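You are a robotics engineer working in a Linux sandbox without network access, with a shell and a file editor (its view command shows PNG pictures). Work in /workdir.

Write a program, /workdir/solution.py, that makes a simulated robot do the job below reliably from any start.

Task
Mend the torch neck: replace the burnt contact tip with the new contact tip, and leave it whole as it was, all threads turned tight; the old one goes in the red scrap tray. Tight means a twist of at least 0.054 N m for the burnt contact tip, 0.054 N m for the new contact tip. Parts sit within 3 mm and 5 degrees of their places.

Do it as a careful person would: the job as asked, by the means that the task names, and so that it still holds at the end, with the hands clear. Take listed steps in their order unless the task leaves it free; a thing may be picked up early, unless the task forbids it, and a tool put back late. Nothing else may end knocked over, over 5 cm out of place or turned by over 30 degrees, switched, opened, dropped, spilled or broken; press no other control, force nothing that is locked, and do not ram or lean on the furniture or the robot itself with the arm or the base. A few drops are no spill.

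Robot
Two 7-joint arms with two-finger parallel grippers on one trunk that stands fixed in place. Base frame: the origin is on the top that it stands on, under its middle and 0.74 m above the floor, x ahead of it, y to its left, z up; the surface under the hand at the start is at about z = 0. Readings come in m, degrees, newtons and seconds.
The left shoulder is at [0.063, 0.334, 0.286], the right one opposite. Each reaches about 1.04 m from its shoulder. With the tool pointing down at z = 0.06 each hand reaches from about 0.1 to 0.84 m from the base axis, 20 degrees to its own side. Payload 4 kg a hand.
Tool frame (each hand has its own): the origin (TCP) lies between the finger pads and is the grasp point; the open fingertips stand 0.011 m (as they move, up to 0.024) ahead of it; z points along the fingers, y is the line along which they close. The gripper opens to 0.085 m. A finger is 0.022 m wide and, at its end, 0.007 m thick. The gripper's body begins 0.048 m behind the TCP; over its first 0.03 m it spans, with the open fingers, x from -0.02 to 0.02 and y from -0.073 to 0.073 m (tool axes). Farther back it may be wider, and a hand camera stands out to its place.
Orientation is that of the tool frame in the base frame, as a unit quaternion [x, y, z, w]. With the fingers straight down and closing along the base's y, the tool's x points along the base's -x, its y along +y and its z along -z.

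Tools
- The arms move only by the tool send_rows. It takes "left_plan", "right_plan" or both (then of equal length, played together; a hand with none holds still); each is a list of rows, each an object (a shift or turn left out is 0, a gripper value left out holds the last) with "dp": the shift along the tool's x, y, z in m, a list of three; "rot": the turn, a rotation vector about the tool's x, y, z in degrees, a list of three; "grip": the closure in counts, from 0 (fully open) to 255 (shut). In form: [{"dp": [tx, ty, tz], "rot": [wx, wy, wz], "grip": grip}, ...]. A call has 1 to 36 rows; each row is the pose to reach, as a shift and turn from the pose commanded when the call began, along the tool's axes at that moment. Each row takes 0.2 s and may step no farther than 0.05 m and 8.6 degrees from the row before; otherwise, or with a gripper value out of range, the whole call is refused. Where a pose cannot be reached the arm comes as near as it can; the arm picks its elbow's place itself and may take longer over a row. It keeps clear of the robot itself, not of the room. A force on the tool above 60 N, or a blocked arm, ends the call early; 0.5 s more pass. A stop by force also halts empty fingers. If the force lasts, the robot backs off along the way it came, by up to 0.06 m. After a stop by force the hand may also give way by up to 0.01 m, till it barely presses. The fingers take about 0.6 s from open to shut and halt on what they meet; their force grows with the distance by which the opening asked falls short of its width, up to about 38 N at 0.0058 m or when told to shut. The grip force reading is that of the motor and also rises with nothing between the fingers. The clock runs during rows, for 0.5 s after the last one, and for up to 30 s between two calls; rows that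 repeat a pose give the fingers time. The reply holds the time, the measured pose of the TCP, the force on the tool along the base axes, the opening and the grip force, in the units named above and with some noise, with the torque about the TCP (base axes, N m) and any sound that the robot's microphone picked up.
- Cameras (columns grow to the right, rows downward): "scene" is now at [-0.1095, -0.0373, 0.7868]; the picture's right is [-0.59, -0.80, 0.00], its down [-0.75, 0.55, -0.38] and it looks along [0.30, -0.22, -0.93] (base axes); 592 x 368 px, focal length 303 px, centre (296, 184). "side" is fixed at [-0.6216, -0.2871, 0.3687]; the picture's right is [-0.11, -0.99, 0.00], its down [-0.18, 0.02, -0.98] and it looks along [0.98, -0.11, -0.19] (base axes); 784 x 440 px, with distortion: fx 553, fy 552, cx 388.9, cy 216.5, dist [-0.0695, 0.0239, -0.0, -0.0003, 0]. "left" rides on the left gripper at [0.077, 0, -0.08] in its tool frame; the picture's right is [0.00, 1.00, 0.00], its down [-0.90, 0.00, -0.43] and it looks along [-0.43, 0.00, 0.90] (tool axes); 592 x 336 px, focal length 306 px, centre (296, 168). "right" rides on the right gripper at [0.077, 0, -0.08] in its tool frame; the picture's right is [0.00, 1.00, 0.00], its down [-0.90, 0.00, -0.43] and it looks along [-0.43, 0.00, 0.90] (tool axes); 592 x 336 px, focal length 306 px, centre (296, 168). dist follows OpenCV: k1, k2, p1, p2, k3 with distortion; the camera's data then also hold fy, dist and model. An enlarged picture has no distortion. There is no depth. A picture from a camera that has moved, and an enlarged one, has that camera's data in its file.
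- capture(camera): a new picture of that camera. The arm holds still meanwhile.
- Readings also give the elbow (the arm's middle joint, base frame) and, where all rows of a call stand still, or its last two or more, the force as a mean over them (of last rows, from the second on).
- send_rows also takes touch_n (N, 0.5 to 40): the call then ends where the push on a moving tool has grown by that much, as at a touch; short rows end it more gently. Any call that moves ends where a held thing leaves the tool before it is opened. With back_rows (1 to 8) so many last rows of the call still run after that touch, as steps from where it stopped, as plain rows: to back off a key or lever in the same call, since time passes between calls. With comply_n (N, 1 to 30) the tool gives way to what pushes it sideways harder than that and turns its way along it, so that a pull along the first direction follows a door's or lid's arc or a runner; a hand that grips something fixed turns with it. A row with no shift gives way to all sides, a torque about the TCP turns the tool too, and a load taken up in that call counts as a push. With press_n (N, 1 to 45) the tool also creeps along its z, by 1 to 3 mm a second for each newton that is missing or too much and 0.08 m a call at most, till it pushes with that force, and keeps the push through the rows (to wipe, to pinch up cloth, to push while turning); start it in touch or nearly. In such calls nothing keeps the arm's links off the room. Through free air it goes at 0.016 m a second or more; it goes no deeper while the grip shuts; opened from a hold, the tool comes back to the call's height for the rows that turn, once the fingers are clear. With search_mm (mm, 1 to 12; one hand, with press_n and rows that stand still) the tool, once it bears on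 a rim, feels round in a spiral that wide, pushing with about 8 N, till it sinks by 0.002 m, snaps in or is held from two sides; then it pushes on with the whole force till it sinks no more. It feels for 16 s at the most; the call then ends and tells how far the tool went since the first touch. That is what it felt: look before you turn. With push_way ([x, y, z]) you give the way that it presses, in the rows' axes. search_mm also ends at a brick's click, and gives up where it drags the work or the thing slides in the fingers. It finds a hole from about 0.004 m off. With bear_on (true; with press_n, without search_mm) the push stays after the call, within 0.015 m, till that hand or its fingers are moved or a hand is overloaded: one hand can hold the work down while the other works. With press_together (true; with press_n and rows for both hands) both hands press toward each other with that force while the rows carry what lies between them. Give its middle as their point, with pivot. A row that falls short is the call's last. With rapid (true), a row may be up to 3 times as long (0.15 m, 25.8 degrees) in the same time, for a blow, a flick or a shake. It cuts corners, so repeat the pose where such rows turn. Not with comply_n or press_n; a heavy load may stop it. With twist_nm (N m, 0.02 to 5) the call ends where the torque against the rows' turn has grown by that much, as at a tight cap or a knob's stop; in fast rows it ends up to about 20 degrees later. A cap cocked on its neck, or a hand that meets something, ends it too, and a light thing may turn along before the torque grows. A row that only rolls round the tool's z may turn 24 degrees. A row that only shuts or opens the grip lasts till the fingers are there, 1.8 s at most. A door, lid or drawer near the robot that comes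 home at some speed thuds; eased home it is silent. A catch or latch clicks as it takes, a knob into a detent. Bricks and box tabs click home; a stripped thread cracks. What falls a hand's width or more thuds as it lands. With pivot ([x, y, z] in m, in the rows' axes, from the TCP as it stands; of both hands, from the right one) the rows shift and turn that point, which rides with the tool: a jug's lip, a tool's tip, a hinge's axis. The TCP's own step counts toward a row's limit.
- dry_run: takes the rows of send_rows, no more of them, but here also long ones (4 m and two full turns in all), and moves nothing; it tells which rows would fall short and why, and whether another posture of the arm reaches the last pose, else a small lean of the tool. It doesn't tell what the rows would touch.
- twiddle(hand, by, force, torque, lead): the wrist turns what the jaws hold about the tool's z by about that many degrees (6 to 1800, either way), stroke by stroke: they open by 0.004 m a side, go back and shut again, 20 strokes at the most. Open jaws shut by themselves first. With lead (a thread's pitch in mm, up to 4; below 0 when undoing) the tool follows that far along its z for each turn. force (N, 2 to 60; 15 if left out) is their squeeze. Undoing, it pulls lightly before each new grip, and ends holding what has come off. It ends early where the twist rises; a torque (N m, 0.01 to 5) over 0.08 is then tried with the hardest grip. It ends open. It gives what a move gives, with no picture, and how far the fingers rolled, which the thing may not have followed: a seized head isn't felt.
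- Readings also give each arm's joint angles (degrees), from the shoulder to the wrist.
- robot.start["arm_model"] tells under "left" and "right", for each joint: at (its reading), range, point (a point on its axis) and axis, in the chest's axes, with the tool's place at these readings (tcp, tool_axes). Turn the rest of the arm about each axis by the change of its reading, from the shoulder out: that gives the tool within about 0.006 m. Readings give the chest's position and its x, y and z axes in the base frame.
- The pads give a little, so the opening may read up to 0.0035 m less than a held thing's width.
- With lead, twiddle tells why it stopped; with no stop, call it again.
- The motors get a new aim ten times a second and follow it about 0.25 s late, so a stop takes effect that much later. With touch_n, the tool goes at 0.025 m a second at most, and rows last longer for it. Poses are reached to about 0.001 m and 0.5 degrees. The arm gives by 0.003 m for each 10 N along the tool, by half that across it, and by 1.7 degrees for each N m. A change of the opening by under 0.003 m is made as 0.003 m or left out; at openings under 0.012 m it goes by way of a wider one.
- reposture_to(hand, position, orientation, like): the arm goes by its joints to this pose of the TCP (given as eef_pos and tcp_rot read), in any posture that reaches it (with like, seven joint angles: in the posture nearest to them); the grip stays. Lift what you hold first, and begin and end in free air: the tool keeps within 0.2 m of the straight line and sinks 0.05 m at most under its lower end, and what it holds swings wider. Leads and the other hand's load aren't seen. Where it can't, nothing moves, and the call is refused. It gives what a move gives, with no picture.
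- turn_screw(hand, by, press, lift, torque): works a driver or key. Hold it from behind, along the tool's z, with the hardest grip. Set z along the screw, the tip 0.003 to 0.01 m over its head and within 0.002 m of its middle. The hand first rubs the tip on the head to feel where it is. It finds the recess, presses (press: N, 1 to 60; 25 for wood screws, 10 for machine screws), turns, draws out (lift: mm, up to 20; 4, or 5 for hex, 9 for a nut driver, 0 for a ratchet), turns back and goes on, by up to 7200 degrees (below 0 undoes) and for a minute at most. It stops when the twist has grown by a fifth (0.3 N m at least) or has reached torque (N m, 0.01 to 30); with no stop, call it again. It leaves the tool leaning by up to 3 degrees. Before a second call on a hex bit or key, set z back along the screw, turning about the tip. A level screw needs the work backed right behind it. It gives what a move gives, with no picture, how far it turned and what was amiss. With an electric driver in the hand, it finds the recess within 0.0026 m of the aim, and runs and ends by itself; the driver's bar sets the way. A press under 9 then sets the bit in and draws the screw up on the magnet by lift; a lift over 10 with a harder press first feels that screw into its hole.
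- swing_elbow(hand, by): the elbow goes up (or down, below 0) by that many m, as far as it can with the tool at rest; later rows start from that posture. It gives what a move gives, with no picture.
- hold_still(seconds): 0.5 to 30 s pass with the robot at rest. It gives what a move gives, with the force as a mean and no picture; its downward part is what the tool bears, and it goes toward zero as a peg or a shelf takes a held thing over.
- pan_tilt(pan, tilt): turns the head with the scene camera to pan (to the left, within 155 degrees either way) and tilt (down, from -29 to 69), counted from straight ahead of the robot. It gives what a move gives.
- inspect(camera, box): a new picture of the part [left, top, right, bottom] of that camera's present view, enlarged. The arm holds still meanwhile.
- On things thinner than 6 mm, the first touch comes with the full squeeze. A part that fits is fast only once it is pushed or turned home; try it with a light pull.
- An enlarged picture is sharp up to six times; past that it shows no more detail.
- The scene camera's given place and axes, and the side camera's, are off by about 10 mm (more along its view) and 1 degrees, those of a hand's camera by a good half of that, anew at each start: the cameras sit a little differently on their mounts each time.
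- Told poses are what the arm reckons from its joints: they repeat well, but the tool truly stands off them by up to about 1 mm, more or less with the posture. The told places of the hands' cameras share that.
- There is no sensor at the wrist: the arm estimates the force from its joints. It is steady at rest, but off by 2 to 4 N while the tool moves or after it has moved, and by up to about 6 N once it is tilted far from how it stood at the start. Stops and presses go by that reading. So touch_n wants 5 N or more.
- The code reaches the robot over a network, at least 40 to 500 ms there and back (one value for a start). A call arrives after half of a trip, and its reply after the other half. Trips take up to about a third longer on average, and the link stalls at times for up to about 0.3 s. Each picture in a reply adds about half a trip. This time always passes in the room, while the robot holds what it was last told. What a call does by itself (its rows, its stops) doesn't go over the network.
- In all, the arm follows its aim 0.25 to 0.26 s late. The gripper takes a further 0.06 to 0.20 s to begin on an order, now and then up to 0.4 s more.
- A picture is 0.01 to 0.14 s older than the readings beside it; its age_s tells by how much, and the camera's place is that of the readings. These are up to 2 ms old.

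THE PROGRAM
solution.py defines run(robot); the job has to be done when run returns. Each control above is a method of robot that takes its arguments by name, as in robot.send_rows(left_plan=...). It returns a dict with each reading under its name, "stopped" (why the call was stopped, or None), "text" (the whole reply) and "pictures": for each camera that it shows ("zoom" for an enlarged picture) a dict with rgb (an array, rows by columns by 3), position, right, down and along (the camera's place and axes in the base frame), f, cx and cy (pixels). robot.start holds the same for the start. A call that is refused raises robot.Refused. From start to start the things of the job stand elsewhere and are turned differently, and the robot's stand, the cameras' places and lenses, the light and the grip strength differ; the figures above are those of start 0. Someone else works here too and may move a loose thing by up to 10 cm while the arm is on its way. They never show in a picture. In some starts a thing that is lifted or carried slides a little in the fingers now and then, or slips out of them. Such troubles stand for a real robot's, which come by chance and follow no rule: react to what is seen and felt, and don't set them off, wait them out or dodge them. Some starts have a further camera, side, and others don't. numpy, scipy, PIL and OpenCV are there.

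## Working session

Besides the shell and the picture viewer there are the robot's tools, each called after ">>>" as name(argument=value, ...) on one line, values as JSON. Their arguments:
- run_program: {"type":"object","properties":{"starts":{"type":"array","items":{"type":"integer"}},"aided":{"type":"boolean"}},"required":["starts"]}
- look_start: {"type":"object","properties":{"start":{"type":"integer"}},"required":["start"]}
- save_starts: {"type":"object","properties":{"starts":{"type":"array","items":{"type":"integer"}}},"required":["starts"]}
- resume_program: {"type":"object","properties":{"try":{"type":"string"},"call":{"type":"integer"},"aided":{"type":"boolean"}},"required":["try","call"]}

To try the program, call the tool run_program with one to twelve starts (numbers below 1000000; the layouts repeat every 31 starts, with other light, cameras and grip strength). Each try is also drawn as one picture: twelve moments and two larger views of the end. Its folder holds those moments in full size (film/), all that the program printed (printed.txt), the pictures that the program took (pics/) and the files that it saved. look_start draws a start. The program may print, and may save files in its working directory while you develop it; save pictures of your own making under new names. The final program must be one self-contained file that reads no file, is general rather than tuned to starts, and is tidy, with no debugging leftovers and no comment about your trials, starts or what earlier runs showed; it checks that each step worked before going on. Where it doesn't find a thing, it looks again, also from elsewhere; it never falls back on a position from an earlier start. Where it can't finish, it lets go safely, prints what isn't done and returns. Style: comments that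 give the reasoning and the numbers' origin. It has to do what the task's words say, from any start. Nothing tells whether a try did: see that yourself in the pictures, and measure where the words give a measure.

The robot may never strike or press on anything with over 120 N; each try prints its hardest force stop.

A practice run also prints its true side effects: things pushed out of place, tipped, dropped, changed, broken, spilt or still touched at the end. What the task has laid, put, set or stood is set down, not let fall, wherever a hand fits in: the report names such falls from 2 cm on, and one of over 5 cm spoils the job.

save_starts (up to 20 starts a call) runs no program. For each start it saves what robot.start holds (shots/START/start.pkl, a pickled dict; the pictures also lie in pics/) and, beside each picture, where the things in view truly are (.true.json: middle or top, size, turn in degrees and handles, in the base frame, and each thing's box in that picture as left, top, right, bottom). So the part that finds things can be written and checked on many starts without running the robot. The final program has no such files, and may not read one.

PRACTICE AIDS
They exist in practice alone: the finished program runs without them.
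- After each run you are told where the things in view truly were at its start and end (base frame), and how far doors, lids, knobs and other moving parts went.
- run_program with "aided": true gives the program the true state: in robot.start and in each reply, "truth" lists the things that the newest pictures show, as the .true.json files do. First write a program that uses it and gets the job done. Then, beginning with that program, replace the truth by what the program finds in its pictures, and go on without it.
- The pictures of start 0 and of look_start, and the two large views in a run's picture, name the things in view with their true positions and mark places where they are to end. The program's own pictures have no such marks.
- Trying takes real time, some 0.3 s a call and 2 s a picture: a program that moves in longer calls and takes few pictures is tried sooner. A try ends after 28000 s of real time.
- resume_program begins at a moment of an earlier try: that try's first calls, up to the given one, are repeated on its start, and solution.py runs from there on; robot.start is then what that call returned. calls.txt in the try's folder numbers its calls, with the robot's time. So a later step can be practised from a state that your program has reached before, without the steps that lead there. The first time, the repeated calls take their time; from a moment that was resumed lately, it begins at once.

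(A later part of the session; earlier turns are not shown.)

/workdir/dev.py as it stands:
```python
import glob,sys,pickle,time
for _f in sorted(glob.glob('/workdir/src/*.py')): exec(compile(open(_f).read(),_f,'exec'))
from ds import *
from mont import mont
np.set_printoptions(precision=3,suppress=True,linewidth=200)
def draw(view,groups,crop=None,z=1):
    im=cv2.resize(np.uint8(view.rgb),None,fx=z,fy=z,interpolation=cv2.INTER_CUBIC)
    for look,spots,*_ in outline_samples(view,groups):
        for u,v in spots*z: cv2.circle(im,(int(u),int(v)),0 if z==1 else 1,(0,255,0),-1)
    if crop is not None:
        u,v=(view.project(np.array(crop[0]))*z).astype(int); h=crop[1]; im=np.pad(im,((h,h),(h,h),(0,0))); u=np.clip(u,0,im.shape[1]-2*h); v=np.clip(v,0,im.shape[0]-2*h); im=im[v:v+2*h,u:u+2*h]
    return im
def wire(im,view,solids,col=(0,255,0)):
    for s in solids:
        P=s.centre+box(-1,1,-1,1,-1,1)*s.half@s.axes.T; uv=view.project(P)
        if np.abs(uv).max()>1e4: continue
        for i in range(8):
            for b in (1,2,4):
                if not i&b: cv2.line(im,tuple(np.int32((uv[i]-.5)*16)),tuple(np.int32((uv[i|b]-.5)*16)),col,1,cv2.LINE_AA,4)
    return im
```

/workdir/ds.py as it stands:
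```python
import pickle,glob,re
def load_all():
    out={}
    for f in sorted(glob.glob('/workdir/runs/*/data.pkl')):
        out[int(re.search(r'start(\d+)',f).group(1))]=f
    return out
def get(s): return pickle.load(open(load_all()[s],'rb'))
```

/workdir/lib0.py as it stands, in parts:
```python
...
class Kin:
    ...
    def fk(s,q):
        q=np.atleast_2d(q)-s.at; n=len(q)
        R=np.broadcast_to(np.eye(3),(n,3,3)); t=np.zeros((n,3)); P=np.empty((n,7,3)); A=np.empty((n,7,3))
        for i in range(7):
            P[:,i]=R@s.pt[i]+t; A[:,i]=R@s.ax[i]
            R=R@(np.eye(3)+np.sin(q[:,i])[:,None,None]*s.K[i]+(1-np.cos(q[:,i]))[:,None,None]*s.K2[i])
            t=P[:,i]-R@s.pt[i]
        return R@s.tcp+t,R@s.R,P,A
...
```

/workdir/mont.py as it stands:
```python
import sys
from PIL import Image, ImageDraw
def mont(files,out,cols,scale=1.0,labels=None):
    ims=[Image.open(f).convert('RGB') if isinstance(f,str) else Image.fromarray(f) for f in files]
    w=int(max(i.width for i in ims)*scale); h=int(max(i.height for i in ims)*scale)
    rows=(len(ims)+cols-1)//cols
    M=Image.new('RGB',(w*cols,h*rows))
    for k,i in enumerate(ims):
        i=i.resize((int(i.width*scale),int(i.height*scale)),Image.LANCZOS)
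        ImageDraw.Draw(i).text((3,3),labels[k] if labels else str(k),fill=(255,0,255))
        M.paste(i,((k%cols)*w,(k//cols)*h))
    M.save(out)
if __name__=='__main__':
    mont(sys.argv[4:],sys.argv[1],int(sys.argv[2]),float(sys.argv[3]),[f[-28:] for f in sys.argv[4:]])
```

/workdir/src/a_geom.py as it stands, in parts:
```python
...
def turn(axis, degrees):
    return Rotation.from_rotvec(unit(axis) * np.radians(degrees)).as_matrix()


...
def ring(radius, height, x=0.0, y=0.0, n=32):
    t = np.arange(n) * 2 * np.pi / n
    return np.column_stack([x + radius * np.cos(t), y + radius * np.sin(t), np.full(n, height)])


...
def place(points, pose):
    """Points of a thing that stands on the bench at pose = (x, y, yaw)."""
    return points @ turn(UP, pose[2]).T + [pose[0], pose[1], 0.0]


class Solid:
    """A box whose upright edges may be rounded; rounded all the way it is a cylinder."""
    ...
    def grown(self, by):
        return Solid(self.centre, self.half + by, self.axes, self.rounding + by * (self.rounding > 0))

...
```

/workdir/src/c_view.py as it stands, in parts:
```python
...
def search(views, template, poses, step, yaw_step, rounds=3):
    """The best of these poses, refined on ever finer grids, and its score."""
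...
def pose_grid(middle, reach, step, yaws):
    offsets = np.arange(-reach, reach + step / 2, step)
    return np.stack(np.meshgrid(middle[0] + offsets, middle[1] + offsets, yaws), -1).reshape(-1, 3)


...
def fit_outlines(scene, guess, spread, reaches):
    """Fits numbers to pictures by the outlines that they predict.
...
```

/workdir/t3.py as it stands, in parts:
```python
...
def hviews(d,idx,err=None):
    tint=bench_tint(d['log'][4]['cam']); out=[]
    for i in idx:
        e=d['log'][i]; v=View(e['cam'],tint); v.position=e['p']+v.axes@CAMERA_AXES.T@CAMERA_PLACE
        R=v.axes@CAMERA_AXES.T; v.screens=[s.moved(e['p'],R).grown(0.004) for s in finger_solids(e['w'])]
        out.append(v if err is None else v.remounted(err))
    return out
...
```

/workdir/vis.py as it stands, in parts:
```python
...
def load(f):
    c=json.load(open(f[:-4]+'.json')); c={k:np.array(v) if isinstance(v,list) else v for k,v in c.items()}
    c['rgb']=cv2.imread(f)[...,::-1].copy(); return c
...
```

View /workdir/v/a.png

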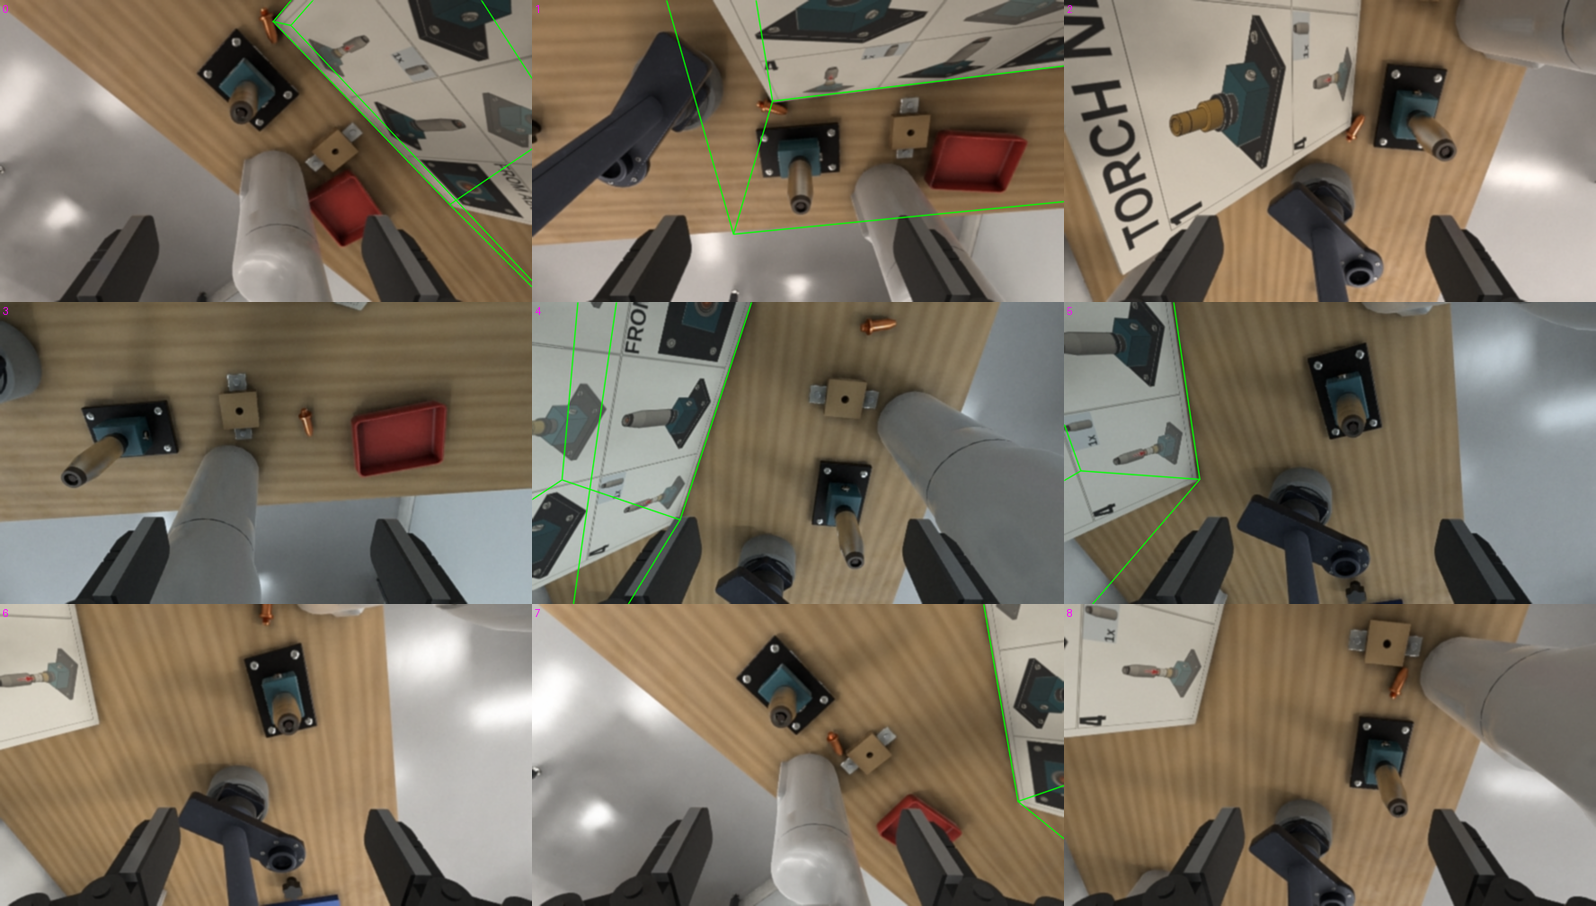

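```bash
cd /workdir && cat > t6.py <<'E'
from t3 import *
cal=pickle.load(open('cal.pkl','rb'))
def board(d):
    R=turn([1,0,0],d[0]); return box(-d[2],d[2],0,d[1],0,d[3])@R.T+[0,d[4],d[5]]
out=[];ims=[]
for s in (45,46,48,60,34,38,44,54,40):
    d=get(s); T=d['truth']['leaflet']; views=hviews(d,(2,4,6,8,12,14),cal[s][:6]); pose=[*T['centre'][:2],T['yaw']]
    for v in views: v.screens+=[q.grown(.01) for q in POLE]+[Solid.rod([.06,-.33,0],[.06,-.33,.7],.08)]
    G=lambda x:[('not wood',[place(board(x),pose)])]
    views=[v for v in views if ((place(board([55,.32,.21,.004,-.093,0]),pose)-v.position)@v.axes[:,2]).min()>0.02]
    x,sup=fit_outlines(lambda x:(views,G(x)),[58,.31,.21,.005,-.0925,0],[5,.005,.002,.0001,.003,.0001],(0.02,0.01,0.006,0.003,0.002))
    print(s,x,sup,len(views)); 
def holder(p,d): return [('pale',[place(box(s*d[0],s*d[1],-d[2],d[2],0,d[3]),p) for s in(-1,1)]),('bright',[place(box(-d[4],d[4],-d[5],d[5],d[6],d[6]),p)]),('dim',[place(ring(d[7],d[6]),p)])]
HT=[(np.array([[s*x,y,.003] for s in(-1,1) for x in(.032,.042) for y in(-.006,.006)]),'pale'),(ring(.002,.018,n=4),'black'),(np.vstack([ring(.016,.018,n=8),[[s*x,t*y,0] for s in(-1,1) for t in(-1,1) for x,y in((.038,.02),(.056,.004))]]),'wood')]
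for s in (45,39,52,41,59,58,53,43,60):
    d=get(s); views=hviews(d,(2,4,6,8,12,14,13,15),cal[s][:6]); T=d['truth']['torch nozzle']
    for v in views: v.screens+=[q.grown(.005) for q in POLE]+[Solid.rod([.06,-.33,0],[.06,-.33,.7],.07)]
    p,sc=search(views[:6],HT,pose_grid([.14,-.27] if T['yaw']<0 else [.12,0],.06,.004,np.arange(0,180,15)),.004,15)
    x,sup=fit_outlines(lambda x:(views,holder(x[:3],x[3:])),[*p,.024,.047,.011,.003,.025,.025,.018,.0052],[.003,.003,3,1e-5,.002,.002,.001,.002,.002,.005,.001],(0.004,0.003,0.002,0.001,0.001))
    print(s,p,round(sc,2),x[:3],x[3:]*1e3,sup); ims.append(draw(views[4],holder(x[:3],x[3:]),([*x[:2],0],200),4))
for s in (45,39,52,41,59,58):
    d=get(s); views=hviews(d,(2,4,6,8,12,14),cal[s][:6]); T=d['truth']['scrap']
    for v in views: v.screens+=[q.grown(.005) for q in POLE]+[Solid.rod([.06,-.33,0],[.06,-.33,.7],.07)]
    G=lambda x:[('red',[place(np.vstack([box(-x[3],x[3],-x[4],x[4],x[5],x[5]),box(-x[6],x[6],-x[7],x[7],0,0)]),x[:3])])]
    x,sup=fit_outlines(lambda x:(views,G(x)),[*T['top'][:2],T['yaw'],.06,.045,.026,.058,.043],[.003,.003,3,.002,.002,.003,.003,.003],(0.006,0.004,0.002,0.002))
    print(s,x[:3]-[*T['top'][:2],T['yaw']],x[3:]*1e3,sup)
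mont(ims,'v/a.png',5,0.75)
E
python3 t6.py
```

```text
45 [60.235  0.31   0.211  0.005 -0.093  0.   ] 0.59375 2
46 [59.029  0.31   0.21   0.005 -0.094  0.   ] 0.36666666666666664 2
48 [60.618  0.31   0.211  0.005 -0.092  0.   ] 0.3 2
60 [58.602  0.31   0.21   0.005 -0.093  0.   ] 0.16666666666666666 1
34 [57.91   0.31   0.211  0.005 -0.093 -0.   ] 0.26666666666666666 1
38 [61.265  0.31   0.211  0.005 -0.091  0.   ] 0.26666666666666666 2
44 [58.317  0.31   0.21   0.005 -0.092  0.   ] 0.16666666666666666 1
54 [57.831  0.31   0.21   0.005 -0.092  0.   ] 0.1 1
40 [58.123  0.31   0.21   0.005 -0.092  0.   ] 0.3333333333333333 2
45 [ 0.152 -0.278 45.   ] 0.72 [ 0.153 -0.279 44.429] [24.    46.535 11.305  4.061 24.896 25.11  16.082  4.933] 0.7361111111111112
39 [ 0.152 -0.278 46.875] 0.73 [ 0.152 -0.279 44.82 ] [24.    46.547 11.528  3.935 24.828 24.969 15.716  5.006] 0.780952380952381
52 [ 0.151 -0.28  46.875] 0.73 [ 0.151 -0.281 44.782] [24.    46.532 11.855  3.355 24.941 24.988 15.638  5.052] 0.8005540166204986
41 [0.139 0.054 0.   ] 0.58 [0.138 0.055 0.167] [24.    46.175 11.356  3.56  25.098 24.839 15.456  5.083] 0.7171532846715328
59 [ 0.061 -0.029 30.   ] 0.06 [ 0.06  -0.027 28.391] [24.    47.    11.     3.    23.589 26.263 16.959  5.691] 0.0675
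58 [0.092 0.054 0.   ] 0.54 [ 0.091  0.055 -0.42 ] [24.    46.006 11.316  4.074 24.862 24.831 15.913  5.274] 0.7087033747779752
53 [ 0.092 -0.046  1.875] 0.46 [ 0.091 -0.045 -0.126] [24.    45.522 10.42   3.92  24.702 24.847 17.369  5.354] 0.6396039603960396
43 [0.092 0.002 9.375] 0.31 [0.09  0.003 0.007] [24.    46.218 11.563  2.586 25.009 24.913 15.86   5.328] 0.7312925170068028
60 [ 0.152 -0.279 46.875] 0.73 [ 0.152 -0.28  45.052] [24.    46.551 11.573  3.935 24.841 25.004 15.803  4.982] 0.8241042345276873
45 [0.001 0.002 0.052] [59.263 43.979 25.523 55.216 40.   ] 0.650887573964497
39 [-0.001  0.001 -0.524] [58.112 42.336 27.105 56.407 40.938] 0.8050847457627118
52 [-0.001 -0.003 -0.537] [57.733 43.029 26.057 56.886 40.997] 0.7682119205298014
41 [-0.002  0.001  0.006] [57.746 45.069 24.977 57.59  41.759] 0.696969696969697
59 [0.002 0.001 0.524] [58.766 44.356 28.104 57.365 40.173] 0.7111111111111111
58 [-0.001  0.002 -0.124] [59.627 43.74  22.793 56.976 44.446] 0.6398467432950191
```

View /workdir/v/a.png

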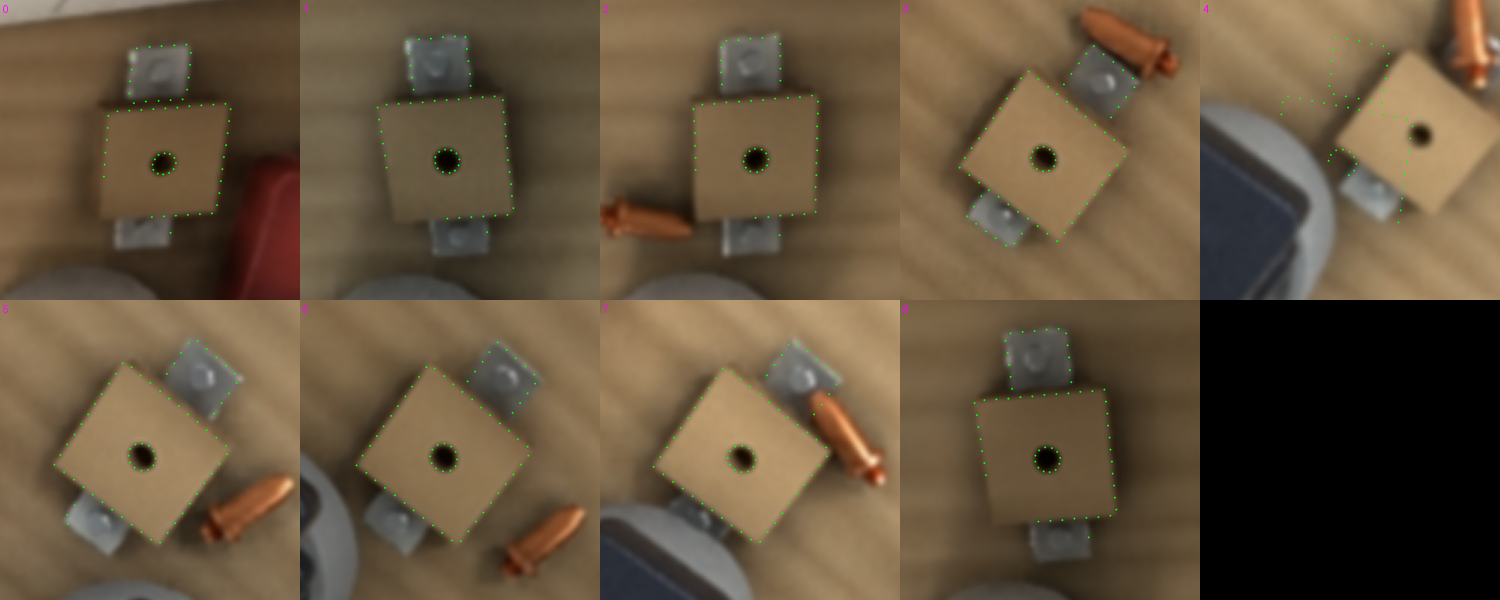

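```bash
cd /workdir
python3 - <<'E'
import pickle,numpy as np
from lib0 import *
d=pickle.load(open('shots/0/start.pkl','rb'))
for n in('left','right'):
    k=Kin(d,n); p,R,P,A=k.fk(np.radians(d[n+'_joint angles'])); print(P[0],A[0],p,d[n+'_elbow'],np.linalg.norm(np.diff(P[0],axis=0),axis=1),(P[0]-p)@R[0],sep='\n')
print(d['arm_model']['left']['range'], d.keys())
E
grep -h -m3 "allow" runs/013_start4/printed.txt | head; head -c 1500 runs/013_start4/calls.txt
```

```text
[[ 0.06    0.33    0.1577]
 [ 0.0631  0.3344  0.286 ]
 [ 0.1852  0.2562  0.4386]
 [ 0.2997  0.1676  0.5914]
 [ 0.4598  0.0396  0.6294]
 [ 0.5431 -0.023   0.6486]
 [ 0.5429 -0.0229  0.4811]]
[[ 0.      0.     -1.    ]
 [ 0.5762  0.8173  0.    ]
 [ 0.5626 -0.3966  0.7253]
 [ 0.6045  0.7959 -0.0336]
 [ 0.7869 -0.59    0.1811]
 [ 0.5998  0.8001  0.0007]
 [-0.0005  0.0013 -1.    ]]
[[ 0.5429 -0.0228  0.3391]]
[0.3, 0.168, 0.5909]
[0.1284 0.2105 0.2105 0.2085 0.1059 0.1675]
[[ 0.4825  0.3529  0.1821]
 [ 0.4794  0.3575  0.0538]
 [ 0.3575  0.2794 -0.099 ]
 [ 0.2431  0.1909 -0.2519]
 [ 0.0831  0.0629 -0.2902]
 [-0.      0.0002 -0.3095]
 [ 0.      0.0001 -0.142 ]]
[[ 0.0602 -0.33    0.1577]
 [ 0.063  -0.3346  0.286 ]
 [ 0.0921 -0.3238  0.4942]
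 [ 0.1208 -0.3021  0.7016]
 [ 0.3089 -0.3898  0.7216]
 [ 0.4033 -0.4369  0.7323]
 [ 0.403  -0.437   0.5648]]
[[ 0.      0.      1.    ]
 [-0.5301  0.848   0.    ]
 [-0.1224 -0.0765 -0.9895]
 [ 0.4571  0.8807 -0.1246]
 [-0.8889  0.4471 -0.1001]
 [ 0.4495  0.8933 -0.0017]
 [ 0.0017  0.001   1.    ]]
[[ 0.4027 -0.4371  0.4228]]
[0.1209, -0.3019, 0.701]
[0.1284 0.2105 0.2105 0.2085 0.106  0.1675]
[[ 0.342   0.1079  0.2655]
 [ 0.3394  0.1032  0.1372]
 [ 0.3106  0.1136 -0.071 ]
 [ 0.2822  0.1351 -0.2785]
 [ 0.0942  0.0472 -0.2988]
 [ 0.     -0.0001 -0.3095]
 [-0.     -0.0001 -0.142 ]]
[[-175.0, 175.0], [-126.0, 126.0], [-175.0, 175.0], [2.0, 145.0], [-175.0, 175.0], [-117.0, 117.0], [-175.0, 175.0]] dict_keys(['stopped', 'text', 'time_s', 'left_eef_pos', 'left_tcp_rot', 'left_ft_force', 'left_moment', 'left_gripper_width', 'left_grasp_force', 'left_joint angles', 'left_elbow', 'right_eef_pos', 'right_tcp_rot', 'right_ft_force', 'right_moment', 'right_gripper_width', 'right_grasp_force', 'right_joint angles', 'right_elbow', 'chest position', 'chest axes', 'head pan, tilt', 'pictures', 'arm_model'])
1 4.7 s reposture_to
2 7.8 s send_rows
3 10.8 s send_rows
4 12.4 s send_rows
5 12.8 s dry_run
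6 13.1 s dry_run
7 13.4 s dry_run
8 13.7 s dry_run
9 14.0 s dry_run
10 14.4 s dry_run
11 14.7 s dry_run
12 15.1 s dry_run
13 15.5 s dry_run
14 15.8 s dry_run
15 16.2 s dry_run
16 16.5 s dry_run
17 16.8 s dry_run
18 17.2 s dry_run
19 18.5 s hold_still
20 18.9 s capture
21 21.6 s send_rows
22 23.0 s hold_still
23 23.3 s capture
24 24.5 s send_rows
```

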